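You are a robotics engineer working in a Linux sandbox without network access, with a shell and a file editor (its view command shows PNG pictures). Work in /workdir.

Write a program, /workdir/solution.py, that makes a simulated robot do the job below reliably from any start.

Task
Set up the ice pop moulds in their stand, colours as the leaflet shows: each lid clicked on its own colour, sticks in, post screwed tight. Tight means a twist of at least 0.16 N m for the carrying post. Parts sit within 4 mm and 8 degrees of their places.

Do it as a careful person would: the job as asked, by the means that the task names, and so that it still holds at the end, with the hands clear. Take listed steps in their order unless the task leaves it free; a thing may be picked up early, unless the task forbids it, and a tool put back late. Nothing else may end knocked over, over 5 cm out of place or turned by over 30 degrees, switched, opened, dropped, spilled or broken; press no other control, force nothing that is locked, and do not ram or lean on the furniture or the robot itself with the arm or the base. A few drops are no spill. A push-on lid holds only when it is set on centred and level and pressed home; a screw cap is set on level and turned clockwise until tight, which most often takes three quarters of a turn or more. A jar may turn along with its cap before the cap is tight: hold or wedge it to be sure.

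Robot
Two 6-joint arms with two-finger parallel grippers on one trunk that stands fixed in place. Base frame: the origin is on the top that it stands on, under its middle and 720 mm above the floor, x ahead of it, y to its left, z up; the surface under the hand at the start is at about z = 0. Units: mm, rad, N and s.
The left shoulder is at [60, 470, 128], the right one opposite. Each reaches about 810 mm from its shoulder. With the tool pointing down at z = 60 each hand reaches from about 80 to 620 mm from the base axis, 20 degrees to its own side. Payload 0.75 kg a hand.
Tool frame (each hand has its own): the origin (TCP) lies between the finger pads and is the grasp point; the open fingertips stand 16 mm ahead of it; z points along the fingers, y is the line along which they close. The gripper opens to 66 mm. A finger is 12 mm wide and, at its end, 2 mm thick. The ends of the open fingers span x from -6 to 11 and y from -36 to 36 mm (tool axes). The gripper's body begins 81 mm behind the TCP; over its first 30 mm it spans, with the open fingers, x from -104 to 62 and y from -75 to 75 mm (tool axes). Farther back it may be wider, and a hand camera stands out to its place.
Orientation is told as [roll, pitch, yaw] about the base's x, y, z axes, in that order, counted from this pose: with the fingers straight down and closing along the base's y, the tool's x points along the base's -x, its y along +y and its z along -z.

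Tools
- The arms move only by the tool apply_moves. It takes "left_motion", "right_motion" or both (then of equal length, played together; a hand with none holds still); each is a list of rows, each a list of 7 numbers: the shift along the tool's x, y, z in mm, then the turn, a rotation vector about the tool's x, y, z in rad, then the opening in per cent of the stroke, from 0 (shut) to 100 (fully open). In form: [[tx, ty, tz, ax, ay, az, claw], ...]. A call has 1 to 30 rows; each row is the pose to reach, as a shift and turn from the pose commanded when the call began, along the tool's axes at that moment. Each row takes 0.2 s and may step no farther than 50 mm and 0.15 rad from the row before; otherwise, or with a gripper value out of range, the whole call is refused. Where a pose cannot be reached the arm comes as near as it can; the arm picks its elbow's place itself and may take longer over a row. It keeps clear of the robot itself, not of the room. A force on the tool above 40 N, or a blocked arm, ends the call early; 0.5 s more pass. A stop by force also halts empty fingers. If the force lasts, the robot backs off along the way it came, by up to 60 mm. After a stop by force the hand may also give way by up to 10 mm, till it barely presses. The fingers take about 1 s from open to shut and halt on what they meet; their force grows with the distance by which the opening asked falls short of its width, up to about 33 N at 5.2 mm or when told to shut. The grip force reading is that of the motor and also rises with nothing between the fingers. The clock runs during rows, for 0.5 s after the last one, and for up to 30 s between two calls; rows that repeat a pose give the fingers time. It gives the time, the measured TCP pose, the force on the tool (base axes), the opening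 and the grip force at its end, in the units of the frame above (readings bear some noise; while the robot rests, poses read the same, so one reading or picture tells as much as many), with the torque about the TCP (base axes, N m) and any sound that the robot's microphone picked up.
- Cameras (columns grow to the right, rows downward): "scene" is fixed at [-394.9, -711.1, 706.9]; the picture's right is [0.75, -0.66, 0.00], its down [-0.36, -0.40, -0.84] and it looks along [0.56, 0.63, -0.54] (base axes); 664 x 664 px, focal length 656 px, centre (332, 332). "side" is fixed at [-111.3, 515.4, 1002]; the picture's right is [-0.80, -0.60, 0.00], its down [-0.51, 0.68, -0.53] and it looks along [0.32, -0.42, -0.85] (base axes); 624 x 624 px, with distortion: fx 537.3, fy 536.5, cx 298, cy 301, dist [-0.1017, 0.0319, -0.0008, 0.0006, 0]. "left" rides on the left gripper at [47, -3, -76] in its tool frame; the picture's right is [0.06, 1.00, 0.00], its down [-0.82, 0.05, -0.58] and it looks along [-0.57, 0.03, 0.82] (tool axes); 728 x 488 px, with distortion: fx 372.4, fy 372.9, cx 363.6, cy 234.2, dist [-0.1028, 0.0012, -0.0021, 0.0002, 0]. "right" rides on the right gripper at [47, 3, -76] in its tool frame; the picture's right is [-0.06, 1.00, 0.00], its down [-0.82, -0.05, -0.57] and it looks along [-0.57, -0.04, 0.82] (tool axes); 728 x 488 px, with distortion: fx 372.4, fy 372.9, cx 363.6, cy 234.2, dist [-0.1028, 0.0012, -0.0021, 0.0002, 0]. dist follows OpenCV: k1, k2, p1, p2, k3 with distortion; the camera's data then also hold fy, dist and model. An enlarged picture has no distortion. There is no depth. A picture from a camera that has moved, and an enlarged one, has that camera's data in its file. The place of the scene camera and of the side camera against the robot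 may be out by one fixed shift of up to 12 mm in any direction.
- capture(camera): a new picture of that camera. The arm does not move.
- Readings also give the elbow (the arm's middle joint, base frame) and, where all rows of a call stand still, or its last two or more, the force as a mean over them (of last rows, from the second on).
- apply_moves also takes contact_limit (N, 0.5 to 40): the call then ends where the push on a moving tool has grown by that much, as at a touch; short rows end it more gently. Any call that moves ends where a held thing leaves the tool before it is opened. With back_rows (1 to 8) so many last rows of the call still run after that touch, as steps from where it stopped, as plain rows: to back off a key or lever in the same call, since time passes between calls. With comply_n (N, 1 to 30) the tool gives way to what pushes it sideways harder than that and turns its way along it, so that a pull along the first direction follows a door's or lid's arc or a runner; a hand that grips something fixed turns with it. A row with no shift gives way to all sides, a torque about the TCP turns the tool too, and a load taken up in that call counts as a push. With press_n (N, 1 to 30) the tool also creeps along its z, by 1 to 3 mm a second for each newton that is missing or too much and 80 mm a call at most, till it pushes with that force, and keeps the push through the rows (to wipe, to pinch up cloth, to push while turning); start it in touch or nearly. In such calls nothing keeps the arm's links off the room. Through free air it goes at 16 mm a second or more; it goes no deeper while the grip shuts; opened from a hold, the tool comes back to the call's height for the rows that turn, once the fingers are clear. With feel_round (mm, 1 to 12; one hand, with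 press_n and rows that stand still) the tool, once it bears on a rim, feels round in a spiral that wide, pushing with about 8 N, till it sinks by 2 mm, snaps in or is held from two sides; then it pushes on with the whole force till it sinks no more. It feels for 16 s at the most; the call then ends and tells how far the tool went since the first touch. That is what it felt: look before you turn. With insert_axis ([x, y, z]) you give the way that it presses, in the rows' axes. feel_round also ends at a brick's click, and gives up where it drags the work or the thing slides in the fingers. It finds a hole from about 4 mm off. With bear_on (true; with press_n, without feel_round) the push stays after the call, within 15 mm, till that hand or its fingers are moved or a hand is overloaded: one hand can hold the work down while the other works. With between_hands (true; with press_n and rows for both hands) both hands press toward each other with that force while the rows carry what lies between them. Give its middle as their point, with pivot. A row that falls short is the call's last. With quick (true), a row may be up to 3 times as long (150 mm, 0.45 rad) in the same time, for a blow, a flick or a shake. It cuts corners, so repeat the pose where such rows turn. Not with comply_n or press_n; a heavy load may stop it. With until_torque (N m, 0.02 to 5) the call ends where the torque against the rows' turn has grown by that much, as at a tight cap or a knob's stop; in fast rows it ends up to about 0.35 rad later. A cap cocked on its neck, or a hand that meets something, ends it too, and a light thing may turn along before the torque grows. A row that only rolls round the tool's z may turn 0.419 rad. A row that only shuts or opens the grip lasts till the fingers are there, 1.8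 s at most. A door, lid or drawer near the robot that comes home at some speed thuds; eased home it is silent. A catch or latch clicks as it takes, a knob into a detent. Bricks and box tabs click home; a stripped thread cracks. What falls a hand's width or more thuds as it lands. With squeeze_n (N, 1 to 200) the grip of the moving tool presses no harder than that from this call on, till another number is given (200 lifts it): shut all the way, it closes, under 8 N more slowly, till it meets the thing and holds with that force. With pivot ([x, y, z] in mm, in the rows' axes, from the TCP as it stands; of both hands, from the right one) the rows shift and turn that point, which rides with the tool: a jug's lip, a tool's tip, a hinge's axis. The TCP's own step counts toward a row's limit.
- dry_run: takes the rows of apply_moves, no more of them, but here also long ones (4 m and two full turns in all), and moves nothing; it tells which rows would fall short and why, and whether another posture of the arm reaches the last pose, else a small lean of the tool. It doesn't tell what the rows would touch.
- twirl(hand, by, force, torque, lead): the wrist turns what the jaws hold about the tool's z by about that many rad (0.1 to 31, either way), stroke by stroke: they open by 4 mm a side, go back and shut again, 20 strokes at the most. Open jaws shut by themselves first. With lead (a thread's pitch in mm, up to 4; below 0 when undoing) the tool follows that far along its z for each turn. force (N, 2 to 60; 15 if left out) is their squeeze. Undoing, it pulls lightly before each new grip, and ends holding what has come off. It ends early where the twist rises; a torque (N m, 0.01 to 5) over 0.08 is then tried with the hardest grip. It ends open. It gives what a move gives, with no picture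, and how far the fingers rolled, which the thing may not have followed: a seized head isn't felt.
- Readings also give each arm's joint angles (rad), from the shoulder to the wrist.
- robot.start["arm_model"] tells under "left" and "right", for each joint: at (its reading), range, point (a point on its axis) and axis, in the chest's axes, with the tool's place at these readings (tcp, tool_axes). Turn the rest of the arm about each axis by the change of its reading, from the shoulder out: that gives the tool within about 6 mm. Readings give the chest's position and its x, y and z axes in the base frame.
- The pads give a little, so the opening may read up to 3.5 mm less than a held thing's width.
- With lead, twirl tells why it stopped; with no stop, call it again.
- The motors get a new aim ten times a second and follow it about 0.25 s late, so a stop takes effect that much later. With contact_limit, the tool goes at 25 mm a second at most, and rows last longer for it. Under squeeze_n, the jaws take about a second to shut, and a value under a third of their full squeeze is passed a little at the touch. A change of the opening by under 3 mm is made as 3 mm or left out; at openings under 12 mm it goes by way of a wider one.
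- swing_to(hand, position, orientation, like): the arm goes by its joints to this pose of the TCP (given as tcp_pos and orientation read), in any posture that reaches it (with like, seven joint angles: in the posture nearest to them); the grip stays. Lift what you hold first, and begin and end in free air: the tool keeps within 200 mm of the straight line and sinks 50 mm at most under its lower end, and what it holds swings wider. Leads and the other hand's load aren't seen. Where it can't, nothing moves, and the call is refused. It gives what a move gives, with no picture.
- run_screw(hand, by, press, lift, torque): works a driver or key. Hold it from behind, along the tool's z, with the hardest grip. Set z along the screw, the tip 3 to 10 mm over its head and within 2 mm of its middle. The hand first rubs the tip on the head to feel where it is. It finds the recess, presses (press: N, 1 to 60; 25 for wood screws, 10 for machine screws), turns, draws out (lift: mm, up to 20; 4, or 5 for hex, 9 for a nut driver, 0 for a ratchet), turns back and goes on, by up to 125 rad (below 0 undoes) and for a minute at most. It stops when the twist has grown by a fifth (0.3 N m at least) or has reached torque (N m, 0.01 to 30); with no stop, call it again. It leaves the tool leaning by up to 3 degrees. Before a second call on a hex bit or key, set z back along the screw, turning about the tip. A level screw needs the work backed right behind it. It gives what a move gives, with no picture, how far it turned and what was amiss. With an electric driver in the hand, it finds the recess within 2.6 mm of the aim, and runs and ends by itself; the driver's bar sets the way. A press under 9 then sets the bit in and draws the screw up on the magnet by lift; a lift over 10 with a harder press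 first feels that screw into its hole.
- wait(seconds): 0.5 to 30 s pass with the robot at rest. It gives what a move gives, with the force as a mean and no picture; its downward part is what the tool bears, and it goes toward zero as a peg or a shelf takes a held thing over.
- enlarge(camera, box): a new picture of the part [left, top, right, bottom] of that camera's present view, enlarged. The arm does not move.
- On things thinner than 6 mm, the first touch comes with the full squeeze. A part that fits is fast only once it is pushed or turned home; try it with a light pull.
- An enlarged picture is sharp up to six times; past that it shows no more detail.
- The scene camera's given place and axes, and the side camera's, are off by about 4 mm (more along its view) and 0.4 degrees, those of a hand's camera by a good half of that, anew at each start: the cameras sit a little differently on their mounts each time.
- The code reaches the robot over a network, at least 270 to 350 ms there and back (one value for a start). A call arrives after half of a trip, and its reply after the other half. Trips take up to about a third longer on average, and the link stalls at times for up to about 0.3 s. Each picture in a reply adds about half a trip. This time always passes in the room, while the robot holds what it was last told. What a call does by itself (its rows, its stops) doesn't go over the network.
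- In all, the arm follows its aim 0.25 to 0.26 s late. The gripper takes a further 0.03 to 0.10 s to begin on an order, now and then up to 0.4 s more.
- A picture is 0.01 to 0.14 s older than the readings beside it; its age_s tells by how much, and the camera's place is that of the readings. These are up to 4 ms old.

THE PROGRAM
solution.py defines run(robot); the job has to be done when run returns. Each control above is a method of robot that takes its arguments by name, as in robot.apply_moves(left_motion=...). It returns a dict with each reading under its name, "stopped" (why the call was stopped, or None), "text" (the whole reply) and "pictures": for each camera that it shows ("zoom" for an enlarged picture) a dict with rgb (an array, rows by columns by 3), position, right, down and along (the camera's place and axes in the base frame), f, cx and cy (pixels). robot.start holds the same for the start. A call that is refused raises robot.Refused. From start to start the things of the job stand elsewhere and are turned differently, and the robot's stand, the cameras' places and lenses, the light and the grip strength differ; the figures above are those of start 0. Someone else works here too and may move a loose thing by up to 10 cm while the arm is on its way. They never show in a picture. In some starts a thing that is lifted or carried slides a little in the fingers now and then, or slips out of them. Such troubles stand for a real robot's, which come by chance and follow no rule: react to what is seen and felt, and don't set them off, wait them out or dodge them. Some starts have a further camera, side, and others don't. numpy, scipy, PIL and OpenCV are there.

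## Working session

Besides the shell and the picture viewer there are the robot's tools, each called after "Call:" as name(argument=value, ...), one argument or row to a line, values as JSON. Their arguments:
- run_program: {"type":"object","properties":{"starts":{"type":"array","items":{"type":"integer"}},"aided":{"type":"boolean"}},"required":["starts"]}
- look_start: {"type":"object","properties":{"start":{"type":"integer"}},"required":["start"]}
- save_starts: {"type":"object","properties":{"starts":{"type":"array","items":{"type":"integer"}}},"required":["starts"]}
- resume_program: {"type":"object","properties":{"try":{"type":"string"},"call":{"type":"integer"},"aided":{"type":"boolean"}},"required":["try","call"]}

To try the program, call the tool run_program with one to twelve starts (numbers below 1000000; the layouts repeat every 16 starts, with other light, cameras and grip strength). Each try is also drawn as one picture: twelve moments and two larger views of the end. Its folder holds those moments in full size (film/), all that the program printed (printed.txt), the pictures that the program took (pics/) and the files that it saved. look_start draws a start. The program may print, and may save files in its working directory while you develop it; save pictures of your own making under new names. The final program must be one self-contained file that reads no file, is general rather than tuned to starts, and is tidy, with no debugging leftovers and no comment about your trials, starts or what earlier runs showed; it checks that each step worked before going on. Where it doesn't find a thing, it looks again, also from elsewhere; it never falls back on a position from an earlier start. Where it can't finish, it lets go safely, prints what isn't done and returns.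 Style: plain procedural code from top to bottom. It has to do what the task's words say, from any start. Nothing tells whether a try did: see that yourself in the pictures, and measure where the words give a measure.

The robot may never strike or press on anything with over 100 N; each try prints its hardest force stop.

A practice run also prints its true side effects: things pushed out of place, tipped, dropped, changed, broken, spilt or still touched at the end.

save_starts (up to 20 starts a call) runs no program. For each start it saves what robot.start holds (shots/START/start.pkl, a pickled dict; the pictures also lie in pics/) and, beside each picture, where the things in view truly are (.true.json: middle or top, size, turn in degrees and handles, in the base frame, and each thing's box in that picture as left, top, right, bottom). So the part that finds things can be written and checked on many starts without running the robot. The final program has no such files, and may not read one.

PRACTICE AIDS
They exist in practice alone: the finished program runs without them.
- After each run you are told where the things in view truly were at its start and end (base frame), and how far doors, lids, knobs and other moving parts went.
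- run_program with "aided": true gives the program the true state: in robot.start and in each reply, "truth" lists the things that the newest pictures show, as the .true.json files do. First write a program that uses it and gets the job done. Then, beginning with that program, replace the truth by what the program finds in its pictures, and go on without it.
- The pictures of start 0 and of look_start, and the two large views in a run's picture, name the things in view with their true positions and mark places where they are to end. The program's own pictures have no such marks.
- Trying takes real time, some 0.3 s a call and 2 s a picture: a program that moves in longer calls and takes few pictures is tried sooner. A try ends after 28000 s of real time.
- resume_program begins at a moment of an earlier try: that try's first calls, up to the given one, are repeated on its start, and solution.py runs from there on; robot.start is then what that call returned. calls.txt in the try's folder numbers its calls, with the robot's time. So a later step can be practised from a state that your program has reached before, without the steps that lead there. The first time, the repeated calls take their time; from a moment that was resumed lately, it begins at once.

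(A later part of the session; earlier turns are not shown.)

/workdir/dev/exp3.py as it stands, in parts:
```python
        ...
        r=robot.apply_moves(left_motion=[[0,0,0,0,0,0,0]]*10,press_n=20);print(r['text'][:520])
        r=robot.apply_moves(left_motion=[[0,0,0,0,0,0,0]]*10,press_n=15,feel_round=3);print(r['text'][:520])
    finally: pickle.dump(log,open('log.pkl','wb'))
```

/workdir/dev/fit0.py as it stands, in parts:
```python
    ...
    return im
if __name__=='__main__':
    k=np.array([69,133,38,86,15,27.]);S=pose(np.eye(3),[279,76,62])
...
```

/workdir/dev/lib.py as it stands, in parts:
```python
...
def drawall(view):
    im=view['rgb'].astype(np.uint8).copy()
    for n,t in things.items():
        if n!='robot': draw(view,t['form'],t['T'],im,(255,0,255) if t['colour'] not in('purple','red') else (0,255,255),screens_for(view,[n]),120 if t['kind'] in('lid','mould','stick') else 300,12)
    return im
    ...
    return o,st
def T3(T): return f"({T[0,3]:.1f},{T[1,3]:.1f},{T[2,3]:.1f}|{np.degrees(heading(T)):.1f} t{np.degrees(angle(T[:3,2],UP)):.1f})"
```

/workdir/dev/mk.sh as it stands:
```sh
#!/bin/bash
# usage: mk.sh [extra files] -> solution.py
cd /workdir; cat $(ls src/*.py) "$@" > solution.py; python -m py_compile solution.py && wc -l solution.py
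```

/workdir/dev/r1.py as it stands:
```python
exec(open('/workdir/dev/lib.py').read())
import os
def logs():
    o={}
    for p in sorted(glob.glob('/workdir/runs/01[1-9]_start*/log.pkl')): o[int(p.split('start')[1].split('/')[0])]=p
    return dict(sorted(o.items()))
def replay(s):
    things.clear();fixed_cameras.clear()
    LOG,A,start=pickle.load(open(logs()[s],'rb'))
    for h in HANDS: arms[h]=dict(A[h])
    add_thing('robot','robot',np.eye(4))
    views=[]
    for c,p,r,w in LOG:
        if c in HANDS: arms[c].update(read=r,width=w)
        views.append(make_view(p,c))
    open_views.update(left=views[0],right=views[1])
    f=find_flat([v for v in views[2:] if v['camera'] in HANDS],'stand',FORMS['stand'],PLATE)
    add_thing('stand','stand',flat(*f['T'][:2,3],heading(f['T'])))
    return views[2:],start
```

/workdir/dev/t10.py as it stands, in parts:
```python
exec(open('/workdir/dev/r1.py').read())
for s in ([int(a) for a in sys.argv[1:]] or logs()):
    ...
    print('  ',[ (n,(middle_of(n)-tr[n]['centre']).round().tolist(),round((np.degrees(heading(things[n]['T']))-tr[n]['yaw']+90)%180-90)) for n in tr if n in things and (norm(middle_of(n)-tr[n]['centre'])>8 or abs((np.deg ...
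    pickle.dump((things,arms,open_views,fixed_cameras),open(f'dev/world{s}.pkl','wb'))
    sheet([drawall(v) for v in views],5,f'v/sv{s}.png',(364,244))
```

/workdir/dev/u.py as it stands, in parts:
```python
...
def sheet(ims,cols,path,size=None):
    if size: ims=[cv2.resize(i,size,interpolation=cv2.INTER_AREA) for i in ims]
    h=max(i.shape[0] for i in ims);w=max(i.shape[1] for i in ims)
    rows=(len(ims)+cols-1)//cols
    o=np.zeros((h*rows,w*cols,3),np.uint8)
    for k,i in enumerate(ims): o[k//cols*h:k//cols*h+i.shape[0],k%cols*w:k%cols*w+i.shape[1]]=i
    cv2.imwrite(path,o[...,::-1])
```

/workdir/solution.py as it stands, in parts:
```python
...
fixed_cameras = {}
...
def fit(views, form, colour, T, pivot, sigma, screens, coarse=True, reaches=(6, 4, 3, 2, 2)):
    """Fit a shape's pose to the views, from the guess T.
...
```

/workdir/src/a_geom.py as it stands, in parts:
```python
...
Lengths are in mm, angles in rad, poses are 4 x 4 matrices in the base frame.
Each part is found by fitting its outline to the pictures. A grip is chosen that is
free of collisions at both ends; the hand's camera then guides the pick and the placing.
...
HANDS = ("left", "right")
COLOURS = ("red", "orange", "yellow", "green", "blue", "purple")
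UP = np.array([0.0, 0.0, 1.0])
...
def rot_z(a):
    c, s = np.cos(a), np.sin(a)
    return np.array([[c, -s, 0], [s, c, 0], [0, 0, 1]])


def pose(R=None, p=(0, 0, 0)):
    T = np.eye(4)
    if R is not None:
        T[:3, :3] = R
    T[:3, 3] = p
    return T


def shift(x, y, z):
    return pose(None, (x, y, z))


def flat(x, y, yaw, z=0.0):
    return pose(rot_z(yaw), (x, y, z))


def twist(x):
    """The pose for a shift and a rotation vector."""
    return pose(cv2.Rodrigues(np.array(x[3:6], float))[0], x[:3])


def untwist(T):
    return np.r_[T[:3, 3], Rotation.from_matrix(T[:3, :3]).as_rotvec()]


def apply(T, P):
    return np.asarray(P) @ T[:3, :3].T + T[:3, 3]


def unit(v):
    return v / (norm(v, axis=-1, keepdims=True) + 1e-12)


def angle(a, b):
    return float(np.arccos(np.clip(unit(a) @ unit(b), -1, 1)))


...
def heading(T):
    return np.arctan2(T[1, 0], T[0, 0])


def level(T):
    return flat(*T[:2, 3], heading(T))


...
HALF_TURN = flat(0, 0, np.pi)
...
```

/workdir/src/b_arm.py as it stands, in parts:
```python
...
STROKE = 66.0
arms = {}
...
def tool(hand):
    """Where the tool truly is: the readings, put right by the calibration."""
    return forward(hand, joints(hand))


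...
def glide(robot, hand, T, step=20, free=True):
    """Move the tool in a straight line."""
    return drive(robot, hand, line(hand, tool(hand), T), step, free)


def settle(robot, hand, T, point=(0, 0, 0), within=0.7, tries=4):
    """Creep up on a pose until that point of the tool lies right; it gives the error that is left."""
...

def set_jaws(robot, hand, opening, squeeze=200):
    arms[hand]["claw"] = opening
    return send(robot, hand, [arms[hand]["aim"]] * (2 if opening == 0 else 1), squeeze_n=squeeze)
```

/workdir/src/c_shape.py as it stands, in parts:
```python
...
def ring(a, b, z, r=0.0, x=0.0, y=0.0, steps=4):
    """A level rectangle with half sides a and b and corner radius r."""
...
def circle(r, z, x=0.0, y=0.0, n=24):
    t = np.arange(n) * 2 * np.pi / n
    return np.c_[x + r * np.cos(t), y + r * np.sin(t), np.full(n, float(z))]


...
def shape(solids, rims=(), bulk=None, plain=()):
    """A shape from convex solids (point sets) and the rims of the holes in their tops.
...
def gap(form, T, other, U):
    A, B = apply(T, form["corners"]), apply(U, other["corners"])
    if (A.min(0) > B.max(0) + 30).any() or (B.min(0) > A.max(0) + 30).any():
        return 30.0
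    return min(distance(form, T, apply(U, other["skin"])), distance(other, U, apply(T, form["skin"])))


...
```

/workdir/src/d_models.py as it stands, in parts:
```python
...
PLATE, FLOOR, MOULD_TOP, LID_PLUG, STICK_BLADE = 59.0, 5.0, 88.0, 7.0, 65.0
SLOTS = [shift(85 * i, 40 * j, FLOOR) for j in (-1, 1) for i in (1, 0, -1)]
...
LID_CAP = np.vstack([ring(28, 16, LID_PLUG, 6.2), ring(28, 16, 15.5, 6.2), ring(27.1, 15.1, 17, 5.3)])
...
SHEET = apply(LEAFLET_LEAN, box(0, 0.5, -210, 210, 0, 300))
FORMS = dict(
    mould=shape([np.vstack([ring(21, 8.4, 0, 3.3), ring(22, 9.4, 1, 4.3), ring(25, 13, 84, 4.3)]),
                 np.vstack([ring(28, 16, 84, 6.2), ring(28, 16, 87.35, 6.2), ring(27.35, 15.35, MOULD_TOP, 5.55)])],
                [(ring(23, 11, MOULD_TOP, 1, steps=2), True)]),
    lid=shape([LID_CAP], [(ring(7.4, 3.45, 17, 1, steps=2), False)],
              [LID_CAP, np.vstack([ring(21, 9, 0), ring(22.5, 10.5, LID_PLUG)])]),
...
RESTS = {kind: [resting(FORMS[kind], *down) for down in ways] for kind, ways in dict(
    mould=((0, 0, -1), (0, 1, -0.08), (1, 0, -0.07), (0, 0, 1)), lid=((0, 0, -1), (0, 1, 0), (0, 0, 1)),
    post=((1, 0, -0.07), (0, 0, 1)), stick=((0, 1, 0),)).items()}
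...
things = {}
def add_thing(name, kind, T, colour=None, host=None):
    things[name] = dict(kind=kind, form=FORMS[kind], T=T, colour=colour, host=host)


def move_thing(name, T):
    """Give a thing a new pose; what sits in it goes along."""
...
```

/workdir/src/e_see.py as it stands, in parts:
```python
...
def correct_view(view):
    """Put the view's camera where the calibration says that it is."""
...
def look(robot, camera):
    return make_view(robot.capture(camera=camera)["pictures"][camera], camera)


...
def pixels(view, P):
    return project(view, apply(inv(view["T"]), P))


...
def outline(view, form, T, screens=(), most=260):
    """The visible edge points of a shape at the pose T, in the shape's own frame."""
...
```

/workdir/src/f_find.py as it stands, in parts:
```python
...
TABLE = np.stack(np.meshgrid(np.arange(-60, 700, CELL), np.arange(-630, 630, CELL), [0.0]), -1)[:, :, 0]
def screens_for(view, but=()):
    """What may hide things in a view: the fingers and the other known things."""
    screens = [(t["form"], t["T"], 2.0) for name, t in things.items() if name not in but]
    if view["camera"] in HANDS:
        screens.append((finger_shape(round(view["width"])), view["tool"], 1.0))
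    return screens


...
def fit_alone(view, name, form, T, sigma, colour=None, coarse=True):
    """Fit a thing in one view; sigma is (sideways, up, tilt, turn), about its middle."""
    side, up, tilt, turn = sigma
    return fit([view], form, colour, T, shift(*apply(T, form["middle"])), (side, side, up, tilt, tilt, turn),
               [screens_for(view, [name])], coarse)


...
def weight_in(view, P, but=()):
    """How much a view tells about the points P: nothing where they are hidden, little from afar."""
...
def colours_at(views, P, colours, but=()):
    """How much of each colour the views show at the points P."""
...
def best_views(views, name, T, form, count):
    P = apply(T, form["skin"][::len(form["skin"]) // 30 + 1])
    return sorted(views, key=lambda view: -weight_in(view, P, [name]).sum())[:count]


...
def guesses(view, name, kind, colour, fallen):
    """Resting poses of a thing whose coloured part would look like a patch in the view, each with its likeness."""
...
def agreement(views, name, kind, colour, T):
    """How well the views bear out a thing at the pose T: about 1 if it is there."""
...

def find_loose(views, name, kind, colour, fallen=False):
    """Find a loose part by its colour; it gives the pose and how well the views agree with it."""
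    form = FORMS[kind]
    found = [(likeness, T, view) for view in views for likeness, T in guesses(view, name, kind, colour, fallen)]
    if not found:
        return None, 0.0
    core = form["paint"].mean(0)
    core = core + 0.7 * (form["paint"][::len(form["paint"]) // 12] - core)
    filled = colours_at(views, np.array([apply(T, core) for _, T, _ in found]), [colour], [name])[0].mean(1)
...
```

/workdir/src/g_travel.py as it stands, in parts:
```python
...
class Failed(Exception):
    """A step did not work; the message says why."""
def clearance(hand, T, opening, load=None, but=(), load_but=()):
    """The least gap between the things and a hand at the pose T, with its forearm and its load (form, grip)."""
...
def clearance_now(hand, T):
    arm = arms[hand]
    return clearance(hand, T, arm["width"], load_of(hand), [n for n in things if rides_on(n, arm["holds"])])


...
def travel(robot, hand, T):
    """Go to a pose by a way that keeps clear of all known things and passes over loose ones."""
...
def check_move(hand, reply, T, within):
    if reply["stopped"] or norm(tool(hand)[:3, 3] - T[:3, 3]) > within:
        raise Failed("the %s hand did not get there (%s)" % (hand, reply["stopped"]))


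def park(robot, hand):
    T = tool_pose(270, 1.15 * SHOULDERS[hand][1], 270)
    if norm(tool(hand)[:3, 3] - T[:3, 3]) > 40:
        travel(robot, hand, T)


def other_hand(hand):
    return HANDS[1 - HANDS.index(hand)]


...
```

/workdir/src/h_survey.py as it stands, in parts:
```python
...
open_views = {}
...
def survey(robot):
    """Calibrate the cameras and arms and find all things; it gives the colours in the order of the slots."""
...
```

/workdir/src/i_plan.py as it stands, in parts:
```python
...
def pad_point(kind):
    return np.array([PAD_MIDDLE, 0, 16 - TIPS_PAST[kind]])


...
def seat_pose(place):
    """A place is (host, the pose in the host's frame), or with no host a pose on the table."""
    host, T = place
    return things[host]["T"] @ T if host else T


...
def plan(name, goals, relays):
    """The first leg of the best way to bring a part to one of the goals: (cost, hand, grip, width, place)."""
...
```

View /workdir/v/a.png

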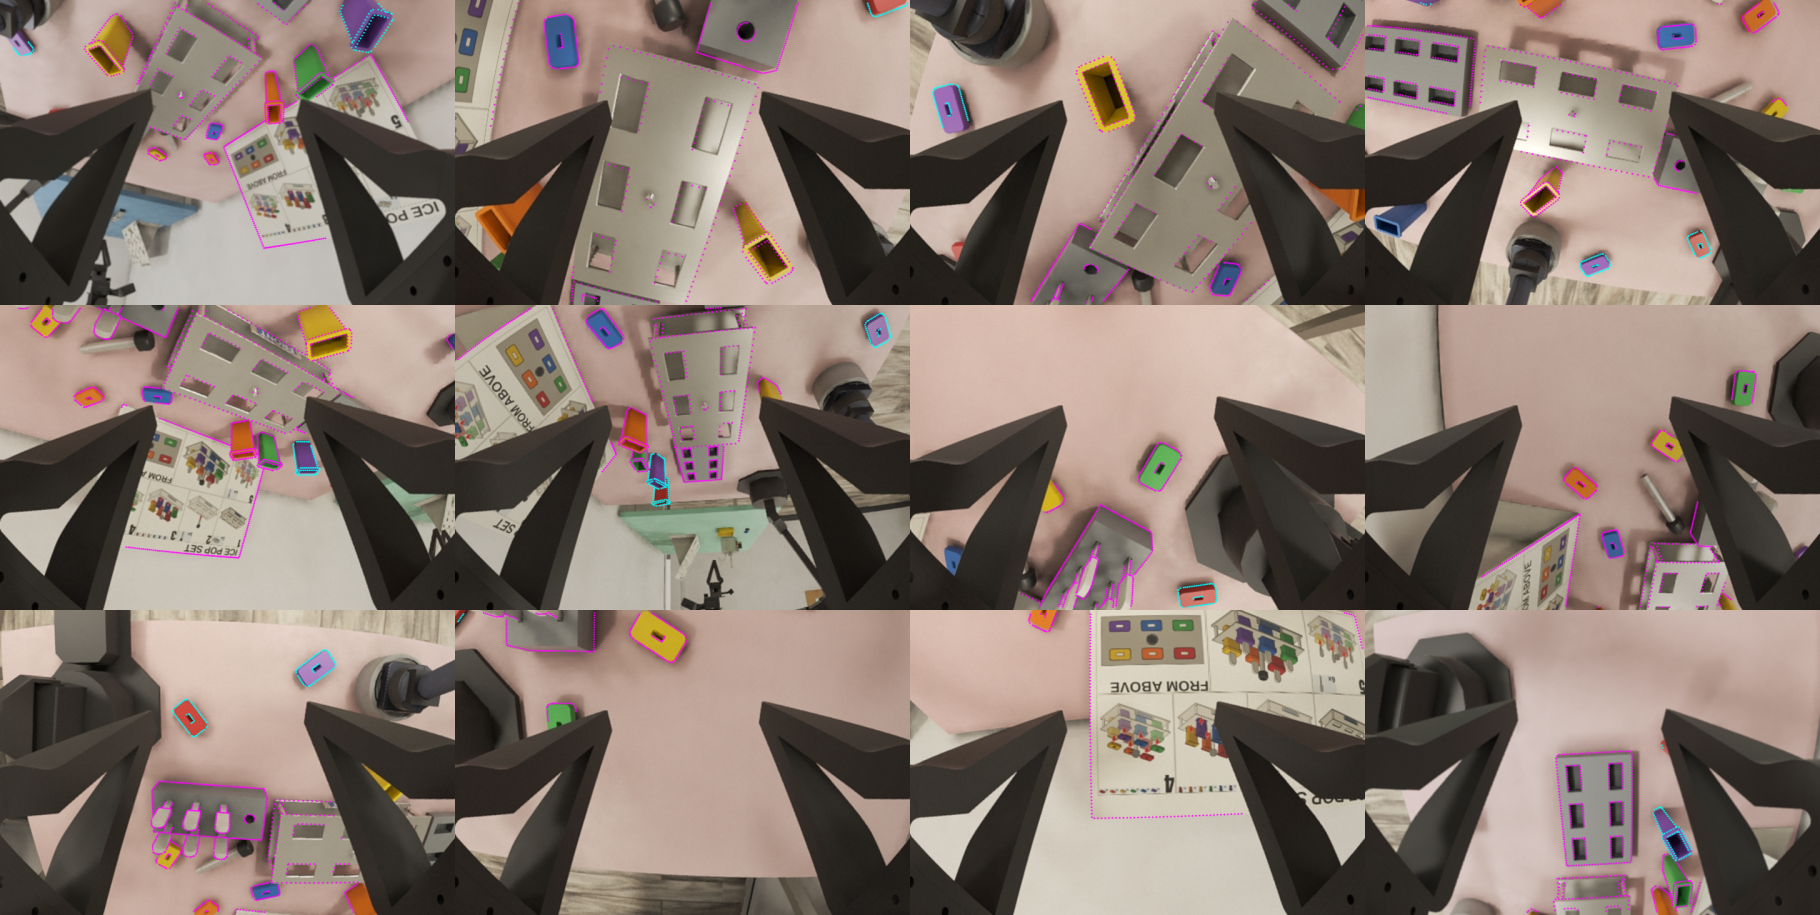

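```bash
cd /workdir; python - <<'E'
p='src/f_find.py';s=open(p).read()
a=s.index('def find_loose(')
s=s[:a]+'''def post_guesses(views, fallen):
    """Poses of the lying post with its knob where the views agree on something dark."""
    form, rest = FORMS["post"], RESTS["post"][0]
    knob = apply(rest, (0, 0, 111))
    peaks = []
    for floor in (0, 23, 41, PLATE) if fallen else (0,):
        P = TABLE[::2, ::2] + (0, 0, floor + knob[2])
        dark = cv2.GaussianBlur(colours_at(views, P, ["dark"], ["post"])[0], (0, 0), 1.2)
        dark -= 0.7 * cv2.blur(dark, (13, 13))
        top = (dark == cv2.dilate(dark, np.ones((7, 7)))) & (dark > 0.2)
        peaks += zip(dark[top] - 0.002 * floor, P[top])
    out = []
    for _, spot in sorted(peaks, key=lambda peak: -peak[0])[:4]:
        near = sorted(views, key=lambda view: -weight_in(view, spot + circle(40, 0), ["post"]).sum())[:3]
        poses = [pose(rot_z(yaw), spot) @ shift(*-knob) @ rest for yaw in np.radians(np.arange(0, 360, 6))]
        out.append(max(poses, key=lambda T: agreement(near, "post", "post", "dark", T)))
    return out


def painted_guesses(views, name, kind, colour, fallen):
    """The likeliest few poses of a coloured part."""
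    found = [guess for view in views for guess in guesses(view, name, kind, colour, fallen)]
    if not found:
        return []
    paint = FORMS[kind]["paint"]
    core = 0.3 * paint.mean(0) + 0.7 * paint[::len(paint) // 12]
    filled = colours_at(views, np.array([apply(T, core) for _, T in found]), [colour], [name])[0].mean(1)
    out = []
    for k in np.argsort(-filled * [likeness ** 2 for likeness, _ in found])[:12]:
        T = found[k][1]
        if filled[k] > 0.35 and all(norm(T[:3, 3] - U[:3, 3]) > 8 or angle(T[:3, 2], U[:3, 2]) > 0.3 for U in out):
            out.append(T)
    return out[:4]


def find_loose(views, name, kind, colour, fallen=False):
    """Find a loose part; it gives the pose and how well the views agree with it."""
    form, best = FORMS[kind], (None, 0.0)
    for T in post_guesses(views, fallen) if kind == "post" else painted_guesses(views, name, kind, colour, fallen):
        near = best_views(views, name, T, form, 4)
        fits = [fit_alone(near[0], name, form, T, (3, 1, 0.01, 0.15), colour),
                fit(near[:3], form, colour, T, shift(*apply(T, form["middle"])), (6, 6, 8, 0.25, 0.25, 0.25),
                    [screens_for(view, [name]) for view in near])]
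        for found, trust in zip(fits, (1.0, 0.85)):
            best = max(best, (found["T"], trust * agreement(near, name, kind, colour, found["T"])), key=lambda b: b[1])
        if best[1] > 1.05 and not fallen:
            break
    return best


'''
s=s.replace('''    form, rest = FORMS["post"], RESTS["post"][0]
''','''    rest = RESTS["post"][0]
''')
open(p,'w').write(s)
E
cat > dev/t11.py <<'E'
exec(open('/workdir/dev/r1.py').read())
for s in [int(a) for a in sys.argv[1:]]:
    views,start=replay(s)
    th,A,ov,fc=pickle.load(open(f'dev/world{s}.pkl','rb'));things.update(th);fixed_cameras.update(fc);old=things.pop('post',None);[correct_view(v) for v in views]
    t0=time.time();G=post_guesses(views,False);print(s,[(T3(T),round(agreement(views,'post','post','dark',T),2)) for T in G],round(time.time()-t0,1))
    T,a=find_loose(views,'post','post','dark');print('   ',T is not None and T3(T),round(a,2),old and T3(old['T']))
    add_thing('post','post',T,'dark');pickle.dump((things,arms,open_views,fixed_cameras),open(f'dev/world{s}.pkl','wb'))
E
(python dev/t11.py 0 3 4 12 > /tmp/a.txt 2>&1 & python dev/t11.py 5 7 10; wait; cat /tmp/a.txt)
cat > dev/t12.py <<'E'
exec(open('/workdir/dev/lib.py').read())
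def gd(G): return f"{'xy'[int(abs(G[1,1])>.5)]} tilt{np.degrees(np.arctan2(G[2,0],-G[2,2])):.0f}"
for s in [int(a) for a in sys.argv[1:]]:
    th,A,ov,fc=pickle.load(open(f'dev/world{s}.pkl','rb'));things.clear();things.update(th);arms.update(A);open_views.update(ov)
    print('==',s,T3(things['stand']['T']))
    def do(n,goals,relays):
        o=n+' '+T3(things[n]['T'])
        for k in range(4):
            t0=time.time()
            try: c,h,G,w,pl=plan(n,goals,relays)
            except Failed as e: print(o,e);return False
            o+=f" | {c:.1f} {h} {gd(G)} {pl[0] or T3(pl[1])} {time.time()-t0:.1f}s"
            things[n]['host']=pl[0];move_thing(n,seat_pose(pl))
            if any(pl is g for g in goals): break
        print(o);return True
    do('post',[('stand',flat(0,0,y,PLATE+4)) for y in np.radians(np.arange(0,360,15))],[]);move_thing('post',things['stand']['T']@shift(0,0,PLATE))
    both=lambda h,T:[(h,T),(h,T@HALF_TURN)]
    for k in (2,5,1,4,0,3):
        do(COLOURS[k]+' mould',both('stand',SLOTS[k]),[p for j in range(6) if j!=k and things[COLOURS[j]+' mould']['host'] is None for p in both('stand',SLOTS[j])])
    for k in (0,3,1,4,2,5): do(COLOURS[k]+' lid',both(COLOURS[k]+' mould',shift(0,0,81)),[])
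    free=[COLOURS[k]+' lid' for k in (0,3,1,4,2,5)]
    for j in range(6):
        l=free.pop(0);do(f'stick {j+1}',both(l,shift(0,0,-48)),[p for m in free for p in both(m,shift(0,0,-48))])
E
python dev/t12.py 0 12
```

```text
5 [('(-1.4,-81.3,7.8|-17.9 t86.1)', np.float32(0.69)), ('(105.2,-537.8,7.8|144.1 t86.1)', np.float32(0.41)), ('(33.7,-475.9,7.8|66.1 t86.1)', np.float32(0.41)), ('(262.1,-207.7,7.8|-23.9 t86.1)', np.float32(0.34))] 10.8
    (-5.5,-85.0,8.0|-17.8 t86.1) 0.68 (-5.5,-84.9,8.0|-17.8 t86.1)
7 [('(130.6,-75.3,7.8|-17.9 t86.1)', np.float32(0.59)), ('(265.4,-272.7,7.8|162.1 t86.1)', np.float32(0.34)), ('(265.4,-320.7,7.8|162.1 t86.1)', np.float32(0.31)), ('(-78.6,405.6,7.8|60.1 t86.1)', np.float32(0.3))] 10.9
    (119.9,-76.9,2.2|-34.3 t84.5) 0.59 (127.3,-76.9,7.7|-17.0 t86.4)
10 [('(516.4,-405.9,7.8|-143.9 t86.1)', np.float32(0.71)), ('(257.0,-202.0,7.8|-11.9 t86.1)', np.float32(0.27)), ('(217.6,-157.4,7.8|6.1 t86.1)', np.float32(0.23)), ('(380.3,613.9,7.8|-113.9 t86.1)', np.float32(0.32))] 7.8
    (517.7,-409.5,8.0|-145.3 t86.1) 0.62 (517.7,-409.3,7.8|-145.2 t86.2)
0 [('(275.0,-491.3,7.8|120.1 t86.1)', np.float32(0.65)), ('(280.1,-159.7,7.8|-23.9 t86.1)', np.float32(0.32)), ('(65.0,-581.3,7.8|120.1 t86.1)', np.float32(0.51)), ('(39.1,-467.6,7.8|90.1 t86.1)', np.float32(0.43))] 10.9
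    (269.4,-491.1,7.7|117.3 t86.2) 0.7 (269.4,-491.1,7.7|117.2 t86.1)
3 [('(124.3,6.2,7.8|138.1 t86.1)', np.float32(0.61)), ('(160.0,611.0,7.8|78.1 t86.1)', np.float32(0.3)), ('(269.6,-228.0,7.8|-5.9 t86.1)', np.float32(0.21)), ('(197.4,-209.9,7.8|42.1 t86.1)', np.float32(0.19))] 13.2
    (123.2,2.9,7.4|140.9 t86.1) 0.67 (123.3,3.0,7.3|141.0 t86.2)
4 [('(474.1,-59.4,7.8|-47.9 t86.1)', np.float32(0.71)), ('(230.4,-366.6,7.8|150.1 t86.1)', np.float32(0.29)), ('(250.6,-201.3,7.8|-17.9 t86.1)', np.float32(0.25)), ('(650.7,-628.6,7.8|-107.9 t86.1)', np.float32(0.29))] 8.2
    (475.9,-56.4,7.8|-48.4 t86.2) 0.66 (469.5,-56.1,7.7|-46.6 t85.8)
12 [('(366.3,-304.7,7.8|-161.9 t86.1)', np.float32(0.56)), ('(-8.9,-425.6,7.8|90.1 t86.1)', np.float32(0.34)), ('(-12.0,527.6,7.8|84.1 t86.1)', np.float32(0.52)), ('(49.4,-490.4,7.8|96.1 t86.1)', np.float32(0.46))] 7.9
    (370.7,-299.8,7.6|-157.9 t86.5) 0.6 None
== 0 (275.1,68.0,0.0|89.2 t0.0)
post (269.4,-491.1,7.7|117.3 t86.2) | 4.0 right y tilt76 stand 0.8s
yellow mould (123.1,104.2,-1.2|20.2 t0.2) | 0.1 left y tilt-10 stand 0.2s
purple mould (479.5,403.4,-0.9|15.5 t0.1) | 0.0 left y tilt0 stand 0.0s
orange mould (402.5,74.5,-1.9|140.1 t0.4) | 0.7 left x tilt-16 stand 0.4s
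blue mould (169.5,274.3,0.1|79.9 t0.5) | 0.7 left x tilt-16 stand 0.7s
red mould (400.7,264.2,-0.8|20.1 t0.9) | 0.0 left y tilt0 stand 0.0s
green mould (43.7,199.4,-1.4|35.8 t0.2) | 0.0 left y tilt0 stand 0.0s
red lid (84.2,-19.0,-1.4|102.6 t0.1) | 1.8 left x tilt-24 red mould 0.3s
green lid (470.1,-251.8,-2.4|120.1 t0.4) | 2.2 right y tilt0 (110.0,-90.0,0.0|0.0 t0.0) 1.9s | 0.7 left y tilt0 green mould 0.9s
orange lid (451.8,-352.3,-2.0|93.5 t0.5) | 2.6 right y tilt0 (110.0,-90.0,0.0|0.0 t0.0) 1.9s | 1.1 left x tilt-5 orange mould 0.9s
blue lid (376.7,-266.0,-3.4|-1.8 t0.2) | 1.6 right x tilt16 blue mould 0.5s
yellow lid (406.0,-17.1,-2.0|-4.4 t0.6) | 0.7 right y tilt-5 yellow mould 0.5s
purple lid (-1.8,-124.2,-0.6|3.2 t0.2) | 1.0 right y tilt10 purple mould 0.9s
stick 1 (199.9,-193.6,7.0|-90.8 t0.0) | 1.5 right x tilt0 purple lid 1.0s | 0.0 left y tilt-5 red lid 0.0s
stick 2 (243.9,-194.2,7.0|-90.8 t0.0) | 1.5 right x tilt0 purple lid 1.0s | 0.0 left y tilt-5 green lid 0.0s
stick 3 (199.3,-238.6,7.0|-90.8 t0.0) | 1.6 right x tilt0 purple lid 1.3s | 0.1 left x tilt-10 orange lid 0.1s
stick 4 (243.3,-239.2,7.0|-90.8 t0.0) | 1.6 right x tilt0 purple lid 0.9s | 0.1 left x tilt-10 blue lid 0.1s
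stick 5 (198.7,-283.6,7.0|-90.8 t0.0) | 0.0 right y tilt5 yellow lid 0.0s
stick 6 (242.7,-284.2,7.0|-90.8 t0.0) | 0.0 right x tilt0 purple lid 0.0s
== 12 (268.9,-29.3,0.0|90.2 t0.0)
post (370.7,-299.8,7.6|-157.9 t86.5) | 4.8 right y tilt76 stand 1.8s
yellow mould (140.8,-6.0,-0.9|140.6 t0.1) | 0.0 right y tilt0 stand 0.1s
purple mould (409.5,233.5,-0.7|117.7 t0.2) | 1.5 left y tilt0 (110.0,-60.0,0.0|0.0 t0.0) 0.7s | 0.0 right y tilt-5 stand 0.1s
orange mould (419.1,43.1,-2.0|133.1 t0.4) | 2.2 left y tilt-5 (110.0,-90.0,0.0|90.0 t0.0) 1.2s | 0.7 right x tilt-10 stand 0.6s
blue mould (19.6,255.0,-0.8|89.2 t0.0) | 0.7 left x tilt-16 stand 0.4s
red mould (426.7,379.7,-0.6|20.5 t0.5) | 0.0 left y tilt0 stand 0.0s
green mould (428.6,124.7,-1.0|91.1 t0.4) | 0.0 left y tilt-5 stand 0.1s
red lid (60.7,-316.5,-1.4|39.3 t0.0) | 1.0 right y tilt-16 red mould 0.2s
green lid (219.6,-463.8,-2.2|91.3 t0.4) | 0.9 right y tilt-5 green mould 0.4s
orange lid (479.7,-285.3,-1.8|139.7 t0.3) | 1.2 right x tilt10 orange mould 0.7s
blue lid (412.1,-160.0,-3.4|109.2 t0.7) | 1.1 right x tilt-5 blue mould 0.9s
yellow lid (332.3,-360.7,-3.1|150.1 t0.3) | 0.7 right y tilt0 yellow mould 0.7s
purple lid (-26.7,-122.6,-0.0|129.4 t0.0) | 0.7 right y tilt-5 purple mould 0.9s
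stick 1 (198.1,-255.2,7.0|-91.2 t0.0) | 1.9 right x tilt0 blue lid 0.8s | 0.4 left x tilt10 red lid 0.1s
stick 2 (242.1,-256.2,7.0|-91.2 t0.0) | 1.9 right x tilt0 blue lid 0.8s | 0.4 left x tilt10 green lid 0.1s
stick 3 (197.1,-300.2,7.0|-91.2 t0.0) | 0.0 right x tilt0 orange lid 0.1s
stick 4 (241.1,-301.1,7.0|-91.2 t0.0) | 0.0 right x tilt0 blue lid 0.0s
stick 5 (196.1,-345.2,7.0|-91.2 t0.0) | 0.0 right x tilt0 yellow lid 0.0s
stick 6 (240.1,-346.1,7.0|-91.2 t0.0) | 0.0 right x tilt0 purple lid 0.0s
```

```bash
cd /workdir; python - <<'E'
p='src/f_find.py';s=open(p).read()
s=s.replace('''        for found, trust in zip(fits, (1.0, 0.85)):
            best =''','''        for found, trust in zip(fits, (1.0, 0.7 if kind == "post" else 0.85)):
            if gap(form, found["T"], FORMS["robot"], np.eye(4)) < -10:
                continue
            best =''')
open(p,'w').write(s)
p='src/g_travel.py';s=open(p).read()
s=s.replace('''clearance(hand, T, arm["width"], load_of''','''clearance(hand, T, max(arm["width"], arm["claw"]), load_of''')
open(p,'w').write(s)
p='src/d_models.py';s=open(p).read()
s=s.replace('''FORMS = dict(
    mould=shape([np.vstack([ring(21, 8.4, 0, 3.3), ring(22, 9.4, 1, 4.3), ring(25, 13, 84, 4.3)]),
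''','''MOULD_BODY = np.vstack([ring(21, 8.4, 0, 3.3), ring(22, 9.4, 1, 4.3), ring(25, 13, 84, 4.3)])
LID_SEAT = shift(0, 0, MOULD_TOP - LID_PLUG)
STICK_SEAT = shift(0, 0, 17 - STICK_BLADE)
FORMS = dict(
    capped=shape([MOULD_BODY, np.vstack([ring(28, 16, 84, 6.2), apply(LID_SEAT, LID_CAP)])],
                 [(apply(LID_SEAT, ring(7.4, 3.45, 17, 1, steps=2)), False)]),
    mould=shape([MOULD_BODY,
''')
open(p,'w').write(s)
E
cat > src/j_watch.py <<'E'
# ---------------------------------------------------------------- keeping track of things

def guests(name):
    return [other for other, thing in things.items() if thing["host"] == name]


def refit(view, name, sigma, T=None, coarse=True):
    """Fit a thing anew and, if it was seen well, take over its pose; sigma is (sideways, up, tilt, turn)."""
    thing = things[name]
    form, T, but = thing["form"], thing["T"] if T is None else T, [name]
    if thing["kind"] == "mould" and guests(name):
        form, but = FORMS["capped"], [name] + guests(name)
    side, up, tilt, turn = sigma
    top = apply(T, (0, 0, PLATE if name == "stand" else GRIP_HEIGHT.get(thing["kind"], 40)))
    found = fit([view], form, thing["colour"], T, shift(*top), (side, side, up, tilt, tilt, turn),
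                [screens_for(view, but)], coarse)
    seen = found["quality"] > 0.6 and found["count"] > 20
    if seen:
        move_thing(name, found["T"])
    return seen


def sight_thing(view, name, rough):
    """Measure a thing from close by, going by what it sits in; it tells whether the thing is there."""
    thing = things[name]
    if name in ("stand", "block"):
        return refit(view, name, (5, 3, 0.015, 0.025) if rough else (2, 1.5, 0.012, 0.012), level(thing["T"]))
    if thing["host"] is None:
        return refit(view, name, (6, 3, 0.025, 0.12) if rough else (2, 1.5, 0.02, 0.03))
    host_seen = sight_thing(view, thing["host"], rough)
    if thing["kind"] == "lid":
        return host_seen
    return refit(view, name, (0.7, 0.4, 0.01, 0.015) if host_seen else (4, 2, 0.015, 0.03), None, not host_seen)


def sight_load(view, rough):
    """Measure how the held thing sits in the fingers."""
    arm = arms[view["camera"]]
    name = arm["holds"]
    thing = things[name]
    pivot = view["tool"] @ shift(*pad_point(thing["kind"]))
    sigma = np.array((1.2, 0.4, 1.2, 0.012, 0.025, 0.012))
    for wider in (1, 4) if rough else (0.6, 2, 4):
        found = fit([view], thing["form"], thing["colour"], view["tool"] @ arm["grip"], pivot,
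                    sigma * (wider, 1, wider, 1, wider, 1), [screens_for(view, [name])])
        if found["quality"] > 0.7 and found["count"] > 20:
            arm["grip"] = inv(view["tool"]) @ found["T"]
            move_thing(name, found["T"])
            return True
    return False


E
cat > src/k_act.py <<'E'
# ---------------------------------------------------------------- picking and placing

def squared_up(grip, kind):
    """The pose of a part in the tool's frame once the fingers have centred and straightened it."""
    axis = abs(grip[1, :2]).argmax()
    across = grip[:3, axis] * np.sign(grip[1, axis])
    if kind == "post":
        across = unit(np.array([0, 1, 0]) - grip[1, 2] * grip[:3, 2])
    point = apply(grip, (0, 0, GRIP_HEIGHT[kind]))
    return shift(point[0], 0, point[2]) @ twist(np.r_[0, 0, 0, np.cross(across, (0, 1, 0))]) @ shift(*-point) @ grip


def pick(robot, hand, name, G, width):
    thing, arm = things[name], arms[hand]
    kind = thing["kind"]
    park(robot, other_hand(hand))
    arm["claw"] = min(width + SPARE, STROKE)
    travel(robot, hand, thing["T"] @ G @ shift(0, 0, -BACK))
    if not sight_thing(look(robot, hand), name, True):
        raise Failed("the %s is not where it was" % name)
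    at = thing["T"] @ G
    if norm(apply(inv(at), tool(hand)[:3, 3])[:2]) > 2.5:
        glide(robot, hand, at @ shift(0, 0, -0.7 * BACK))
    check_move(hand, glide(robot, hand, at), at, 6)
    if not sight_thing(look(robot, hand), name, False):
        glide(robot, hand, at @ shift(0, 0, -BACK))
        raise Failed("the %s is not between the fingers" % name)
    settle(robot, hand, thing["T"] @ G, pad_point(kind), 0.9, 2)
    grip = squared_up(inv(tool(hand)) @ thing["T"], kind)
    set_jaws(robot, hand, 0)
    if not width - 5 < arm["width"] < width + 2:
        set_jaws(robot, hand, min(width + SPARE, STROKE))
        glide(robot, hand, at @ shift(0, 0, -BACK))
        raise Failed("the fingers did not close on the %s" % name)
    lift = (DEPTH[kind] if thing["host"] else 0) + HOVER
    arm["holds"], arm["grip"], thing["host"] = name, grip, None
    up = shift(0, 0, lift) @ tool(hand)
    check_move(hand, glide(robot, hand, up, 12, False), up, 10)


def over(hand, place, height):
    """The tool's pose that holds its load at that height over a place."""
    return shift(0, 0, height) @ seat_pose(place) @ inv(arms[hand]["grip"])


def height_over(hand, place):
    return apply(tool(hand), arms[hand]["grip"][:3, 3])[2] - seat_pose(place)[2, 3]


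def line_up(robot, hand, place, entry):
    """Bring the load's foot just over a place, guided by the hand's camera."""
    arm = arms[hand]
    travel(robot, hand, over(hand, place, entry + HOVER))
    for height, rough in ((5, True), (2.5, False)):
        view = look(robot, hand)
        if not sight_load(view, rough):
            raise Failed("the %s cannot be made out in the hand" % arm["holds"])
        if place[0] and not sight_thing(view, place[0], rough) and rough:
            raise Failed("the %s is not where it was" % place[0])
        settle(robot, hand, over(hand, place, entry + height), arm["grip"][:3, 3], 1.0 if rough else 0.6)


def let_go(robot, hand, place):
    arm = arms[hand]
    name, arm["holds"] = arm["holds"], None
    set_jaws(robot, hand, min(arm["width"] + 2.5 + SPARE, STROKE))
    things[name]["host"] = place[0]
    move_thing(name, seat_pose(place))
    glide(robot, hand, tool(hand) @ shift(0, 0, -BACK))


E
cat > dev/h.py <<'E'


# ======== development harness
import pickle,time,os,json
np.set_printoptions(precision=2,suppress=True,linewidth=200)
def T3(T): return f"({T[0,3]:.1f},{T[1,3]:.1f},{T[2,3]:.1f}|{np.degrees(heading(T)):.1f} t{np.degrees(angle(T[:3,2],UP)):.1f})"
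def gd(G): return f"{'xy'[int(abs(G[1,1])>.5)]}{np.degrees(np.arctan2(G[2,0],-G[2,2])):.0f}"
LOGF=open('dev.txt','w');STATE=dict(n=0,clock=0,t0=time.time(),extra={})
def D(*a): print(f"[{STATE['n']} {STATE['clock']:.0f}]",*a,file=LOGF,flush=True)
class Proxy:
    def __init__(s,r): s.r=r;s.start=r.start;s.Refused=r.Refused
    def __getattr__(s,k):
        def f(**kw):
            STATE['n']+=1
            try: o=getattr(s.r,k)(**kw)
            except s.Refused as e: D('REFUSED',k,str(e)[:200]);raise
            STATE['clock']=o.get('clock',STATE['clock']);STATE['last']=o
            known=('stopped','text','pictures','clock','truth')
            odd={a:b for a,b in o.items() if a not in known and not a.startswith(('left','right','chest','camera'))}
            if o.get('stopped') or odd: D('  !!',k,o.get('stopped'),odd)
            if k in('twirl',) or 'feel_round' in kw: D('  text',[l for l in o['text'].split('\n') if not l.startswith(('left_','right_','chest','clock'))])
            return o
        return f
def draw(view,form,T,im,col,screens=(),most=300,r=12):
    e=outline(view,form,T,screens,most)
    if len(e['X']):
        for u in pixels(view,apply(T,e['X'])): cv2.circle(im,(int(u[0]*16),int(u[1]*16)),r,col,-1,cv2.LINE_AA,4)
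def snap(view,tag):
    im=np.ascontiguousarray(view['rgb']).astype(np.uint8).copy()
    for n,t in things.items():
        if n!='robot': draw(view,t['form'],t['T'],im,(255,0,255) if t['colour'] not in('purple','red') else (0,255,255),screens_for(view,[n]),90 if t['kind'] in('lid','mould','stick','post') else 200)
    cv2.putText(im,f"{STATE['n']} {tag}",(4,im.shape[0]-8),0,0.6,(255,255,0),1,cv2.LINE_AA)
    cv2.imwrite(f"s{STATE['n']:04d}.jpg",im[...,::-1],[1,88])
def state():
    return dict(things={n:{k:v for k,v in t.items() if k!='form'} for n,t in things.items()},arms=arms,fixed=fixed_cameras,n=STATE['n'],extra=STATE['extra'])
def checkpoint(tag):
    pickle.dump(dict(state(),open=open_views),open(f"ck{STATE['n']:04d}.pkl",'wb'));D('CHECKPOINT',tag,f"real {time.time()-STATE['t0']:.0f}s")
def restore(path,robot):
    global view_numbers
    c=pickle.load(open(path,'rb'));things.update({n:dict(t,form=FORMS[t['kind']]) for n,t in c['things'].items()});arms.update(c['arms']);fixed_cameras.update(c['fixed']);open_views.update(c['open']);STATE.update(n=c['n'],extra=c['extra']);view_numbers=itertools.count(10000)
def wrapf(name,show=None,before=None):
    f=globals().get(name)
    if f is None: return
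    def g(*a,**k):
        if before: before(*a,**k)
        try: o=f(*a,**k)
        except Failed as e: D('FAILED in',name,e);raise
        if show: show(o,*a,**k)
        return o
    globals()[name]=g
VIEW=[None]
def flush_view():
    if VIEW[0] is not None:
        v,n=VIEW[0];m=STATE['n'];STATE['n']=n
        held={a['holds']:things[a['holds']]['T'] for a in arms.values() if a['holds']}
        snap(v,v['camera']);STATE['n']=m;VIEW[0]=None
def on_look(o,robot,cam):
    VIEW[0]=(o,STATE['n'])
    pickle.dump(dict(state(),view={k:v for k,v in o.items() if k not in('rgb','clear')},png=cv2.imencode('.webp',o['rgb'],[64,101])[1]),open(f"v{STATE['n']:04d}.pkl",'wb'))
wrapf('look',on_look,lambda *a:flush_view())
wrapf('send',None,lambda *a,**k:flush_view())
def on_fit(o,views,form,*a,**k):
    if STATE.get('fits'): D('    fit',next((n for n,f in FORMS.items() if f is form),'?'),f"q{o['quality']:.2f} n{o['count']} seen{o['seen']:.2f}",o['x'][:3].round(1),np.degrees(o['x'][3:]).round(1))
wrapf('fit',on_fit)
wrapf('settle',lambda o,robot,h,*a,**k:D('  settle',o.round(1),'F',arms[h]['force']))
wrapf('plan',lambda o,n,*a:D('plan',n,T3(things[n]['T']),f'{o[0]:.1f}',o[1],gd(o[2]),o[4][0],T3(seat_pose(o[4]))))
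wrapf('set_jaws',lambda o,robot,h,w,*a,**k:D('  jaws',h,round(w,1),'->',arms[h]['width'],o[h+'_finger_force']))
wrapf('sight_load',lambda o,v,r:D('  load',o,untwist(arms[v['camera']]['grip'])[:3].round(1),'axis',np.degrees(arms[v['camera']]['grip'][:3,2]).round(1)))
for n_ in('pick','line_up','let_go'): wrapf(n_,None,lambda *a,n_=n_,**k:D(n_))
wrapf('survey',lambda o,r:(D('survey',{h:np.degrees(arms[h]['offset']).round(1) for h in HANDS},{n:T3(t['T']) for n,t in things.items()}),STATE.update(fits=1),STATE['extra'].update(order=o),checkpoint('survey')))
E
cat > dev/exp8.py <<'E'
def run(robot):
    robot=Proxy(robot)
    survey(robot)
    c,hand,G,w,place=plan('post',[('stand',flat(0,0,y,PLATE)) for y in np.radians(np.arange(0,360,15))],[])
    pick(robot,hand,'post',G,w);checkpoint('picked')
    line_up(robot,hand,place,12);checkpoint('lined')
    for h in (11,9,7,5,3,1,-1):
        r=glide(robot,hand,over(hand,place,h),free=False);D('down',h,round(height_over(hand,place),1),arms[hand]['force'])
        if height_over(hand,place)>h+3 or r['stopped']: break
    sight_load(look(robot,hand),False);checkpoint('down')
    let_go(robot,hand,place)
    sight_thing(look(robot,hand),'stand',False);flush_view()
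    look(robot,'scene');flush_view();checkpoint('released')
E
dev/mk.sh dev/h.py dev/exp8.py
```

```text
1666 solution.py
```

Call:
run_program(
  starts=[0,3],
)

```text
start 0: the program crashed; ended at 241 s after 75 calls; force stops 0; side effects: none; picture: runs/013_start0/film.png
truly, at the start (base frame, mm): red mould middle [398.0, 266.0, 44.0], turned -159.0 degrees; pop stick middle [248.0, -193.0, 61.0], turned -90.0 degrees; orange mould middle [404.0, 80.0, 44.0], turned 138.0 degrees; pop stick middle [247.0, -238.0, 61.0], turned -90.0 degrees; yellow mould middle [124.0, 104.0, 44.0], turned 21.0 degrees; pop stick middle [247.0, -283.0, 61.0], turned -90.0 degrees; green mould middle [42.0, 201.0, 44.0], turned -144.0 degrees; pop stick middle [204.0, -192.0, 61.0], turned -90.0 degrees; blue mould middle [167.0, 277.0, 44.0], turned -99.0 degrees; pop stick middle [203.0, -237.0, 61.0], turned -90.0 degrees; purple mould middle [478.0, 407.0, 44.0], turned -164.0 degrees; pop stick middle [203.0, -282.0, 61.0], turned -90.0 degrees; red lid middle [87.0, -20.0, 9.0], turned -76.0 degrees; orange lid middle [459.0, -351.0, 9.0], turned -86.0 degrees; yellow lid middle [407.0, -13.0, 9.0], turned 176.0 degrees; green lid middle [476.0, -250.0, 9.0], turned -59.0 degrees
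truly, at the end (base frame, mm): red mould middle [398.0, 266.0, 44.0], turned -159.0 degrees; pop stick middle [248.0, -193.0, 61.0], turned -90.0 degrees; orange mould middle [404.0, 80.0, 44.0], turned 138.0 degrees; pop stick middle [247.0, -238.0, 61.0], turned -90.0 degrees; yellow mould middle [124.0, 104.0, 44.0], turned 21.0 degrees; pop stick middle [247.0, -283.0, 61.0], turned -90.0 degrees; green mould middle [42.0, 201.0, 44.0], turned -144.0 degrees; pop stick middle [204.0, -192.0, 61.0], turned -90.0 degrees; blue mould middle [167.0, 277.0, 44.0], turned -99.0 degrees; pop stick middle [203.0, -237.0, 61.0], turned -90.0 degrees; purple mould middle [478.0, 407.0, 44.0], turned -164.0 degrees; pop stick middle [203.0, -282.0, 61.0], turned -90.0 degrees; red lid middle [87.0, -20.0, 9.0], turned -76.0 degrees; orange lid middle [459.0, -351.0, 9.0], turned -86.0 degrees; yellow lid middle [407.0, -13.0, 9.0], turned 176.0 degrees; green lid middle [476.0, -250.0, 9.0], turned -59.0 degrees
Traceback (most recent call last):
  File "solution.py", line 1658, in run
    pick(robot,hand,'post',G,w);checkpoint('picked')
    ~~~~^^^^^^^^^^^^^^^^^^^^^^^
  File "solution.py", line 1629, in g
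    try: o=f(*a,**k)
           ~^^^^^^^^
  File "solution.py", line 1532, in pick
    raise Failed("the %s is not where it was" % name)
<run_path>.Failed: the post is not where it was

start 3: the program crashed; ended at 235 s after 74 calls; force stops 0; side effects: none; picture: runs/013_start3/film.png
truly, at the start (base frame, mm): red mould middle [314.0, 422.0, 13.0], turned -12.0 degrees; pop stick middle [263.0, -291.0, 61.0], turned -94.0 degrees; orange mould middle [394.0, 71.0, 44.0], turned -42.0 degrees; pop stick middle [260.0, -336.0, 61.0], turned -94.0 degrees; yellow mould middle [473.0, 320.0, 44.0], turned -11.0 degrees; pop stick middle [257.0, -381.0, 61.0], turned -94.0 degrees; green mould middle [402.0, 169.0, 44.0], turned 114.0 degrees; pop stick middle [220.0, -288.0, 61.0], turned -94.0 degrees; blue mould middle [171.0, 382.0, 44.0], turned 68.0 degrees; pop stick middle [216.0, -333.0, 61.0], turned -94.0 degrees; purple mould middle [98.0, 199.0, 44.0], turned -12.0 degrees; pop stick middle [213.0, -378.0, 61.0], turned -94.0 degrees; red lid middle [365.0, -289.0, 9.0], turned 65.0 degrees; orange lid middle [199.0, -470.0, 9.0], turned 63.0 degrees; yellow lid middle [29.0, -134.0, 9.0], turned -62.0 degrees; green lid middle [422.0, -491.0, 9.0], turned 180.0 degrees
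truly, at the end (base frame, mm): red mould middle [314.0, 422.0, 13.0], turned -12.0 degrees; pop stick middle [263.0, -291.0, 61.0], turned -94.0 degrees; orange mould middle [394.0, 71.0, 44.0], turned -42.0 degrees; pop stick middle [260.0, -336.0, 61.0], turned -94.0 degrees; yellow mould middle [473.0, 320.0, 44.0], turned -11.0 degrees; pop stick middle [257.0, -381.0, 61.0], turned -94.0 degrees; green mould middle [402.0, 169.0, 44.0], turned 114.0 degrees; pop stick middle [220.0, -288.0, 61.0], turned -94.0 degrees; blue mould middle [171.0, 382.0, 44.0], turned 68.0 degrees; pop stick middle [216.0, -333.0, 61.0], turned -94.0 degrees; purple mould middle [98.0, 199.0, 44.0], turned -12.0 degrees; pop stick middle [213.0, -378.0, 61.0], turned -94.0 degrees; red lid middle [365.0, -289.0, 9.0], turned 65.0 degrees; orange lid middle [199.0, -470.0, 9.0], turned 63.0 degrees; yellow lid middle [29.0, -134.0, 9.0], turned -62.0 degrees; green lid middle [422.0, -491.0, 9.0], turned 180.0 degrees
Traceback (most recent call last):
  File "solution.py", line 1658, in run
    pick(robot,hand,'post',G,w);checkpoint('picked')
    ~~~~^^^^^^^^^^^^^^^^^^^^^^^
  File "solution.py", line 1629, in g
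    try: o=f(*a,**k)
           ~^^^^^^^^
  File "solution.py", line 1532, in pick
    raise Failed("the %s is not where it was" % name)
<run_path>.Failed: the post is not where it was
```

```bash
cd /workdir; tail -n 6 runs/013_start{0,3}/dev.txt | cut -c1-200; cat > dev/show.py <<'E'
# usage: show.py run_dir:n,n,... [..] [-c cols] [-s scale] [-k x0,y0,x1,y1]  -> v/a.png (annotated if there, else drawn from the pickle)
exec(open('/workdir/dev/lib.py').read())
import os
def load(d,n):
    c=pickle.load(open(f'/workdir/runs/{d}/v{n:04d}.pkl','rb'))
    things.clear();things.update({n:dict(t,form=FORMS[t['kind']]) for n,t in c['things'].items()});arms.update(c['arms']);fixed_cameras.update(c['fixed'])
    return dict(c['view'],rgb=cv2.imdecode(c['png'],1),number=next(view_numbers))
if __name__=='__main__' and sys.argv[0].endswith('show.py'):
    a=sys.argv[1:];opt={'-c':'3','-s':'1','-k':None,'-r':'0'}
    for k in list(opt):
        if k in a: i=a.index(k);opt[k]=a[i+1];del a[i:i+2]
    ims=[]
    for x in a:
        d,ns=x.split(':');have=sorted(int(f[-8:-4]) for f in glob.glob(f'/workdir/runs/{d}/v*.pkl'))
        for n in ns.split(','):
            sel=[h for h in have if int(n.split('-')[0])<=h<=int(n.split('-')[-1])] if n[0]!='l' else have[-int(n[1:]):]
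            for n in sel:
                f=f'/workdir/runs/{d}/s{n:04d}.jpg'
                im=load(d,n)['rgb'] if opt['-r']=='1' else cv2.imread(f)[...,::-1] if os.path.exists(f) else drawall(load(d,n))
                if opt['-k']: x0,y0,x1,y1=map(int,opt['-k'].split(','));im=im[y0:y1,x0:x1]
                im=cv2.resize(im,None,fx=float(opt['-s']),fy=float(opt['-s']),interpolation=cv2.INTER_AREA if float(opt['-s'])<1 else cv2.INTER_CUBIC)
                cv2.putText(im,str(n),(3,14),0,0.5,(0,0,255),1,cv2.LINE_AA);ims.append(im)
    sheet(ims,min(int(opt['-c']),len(ims)),'/workdir/v/a.png')
E
python dev/show.py 013_start0:l1 013_start3:l1
```

```text
==> runs/013_start0/dev.txt <==
[70 197] CHECKPOINT survey real 123s
[70 197] plan post (269.5,-492.0,8.2|117.2 t86.1) 3.4 right y76 stand (274.6,68.3,59.0|29.4 t0.0)
[70 197] pick
[75 241]   !! capture None {'taken': ''}
[75 241]     fit post q0.52 n91 seen0.68 [-0.3  1.5 -0.8] [ 0.5 -0.6 -0.3]
[75 241] FAILED in pick the post is not where it was

==> runs/013_start3/dev.txt <==
[71 196] CHECKPOINT survey real 121s
[71 196] plan post (127.2,2.9,7.4|141.6 t86.1) 6.1 left y90 None (129.9,-148.6,7.8|-179.9 t86.1)
[71 196] pick
[74 235]   !! capture None {'taken': ''}
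[74 235]     fit post q0.58 n101 seen0.67 [ 4.2  0.1 -4. ] [ 0.7 -0.3 -7.8]
[74 235] FAILED in pick the post is not where it was
```

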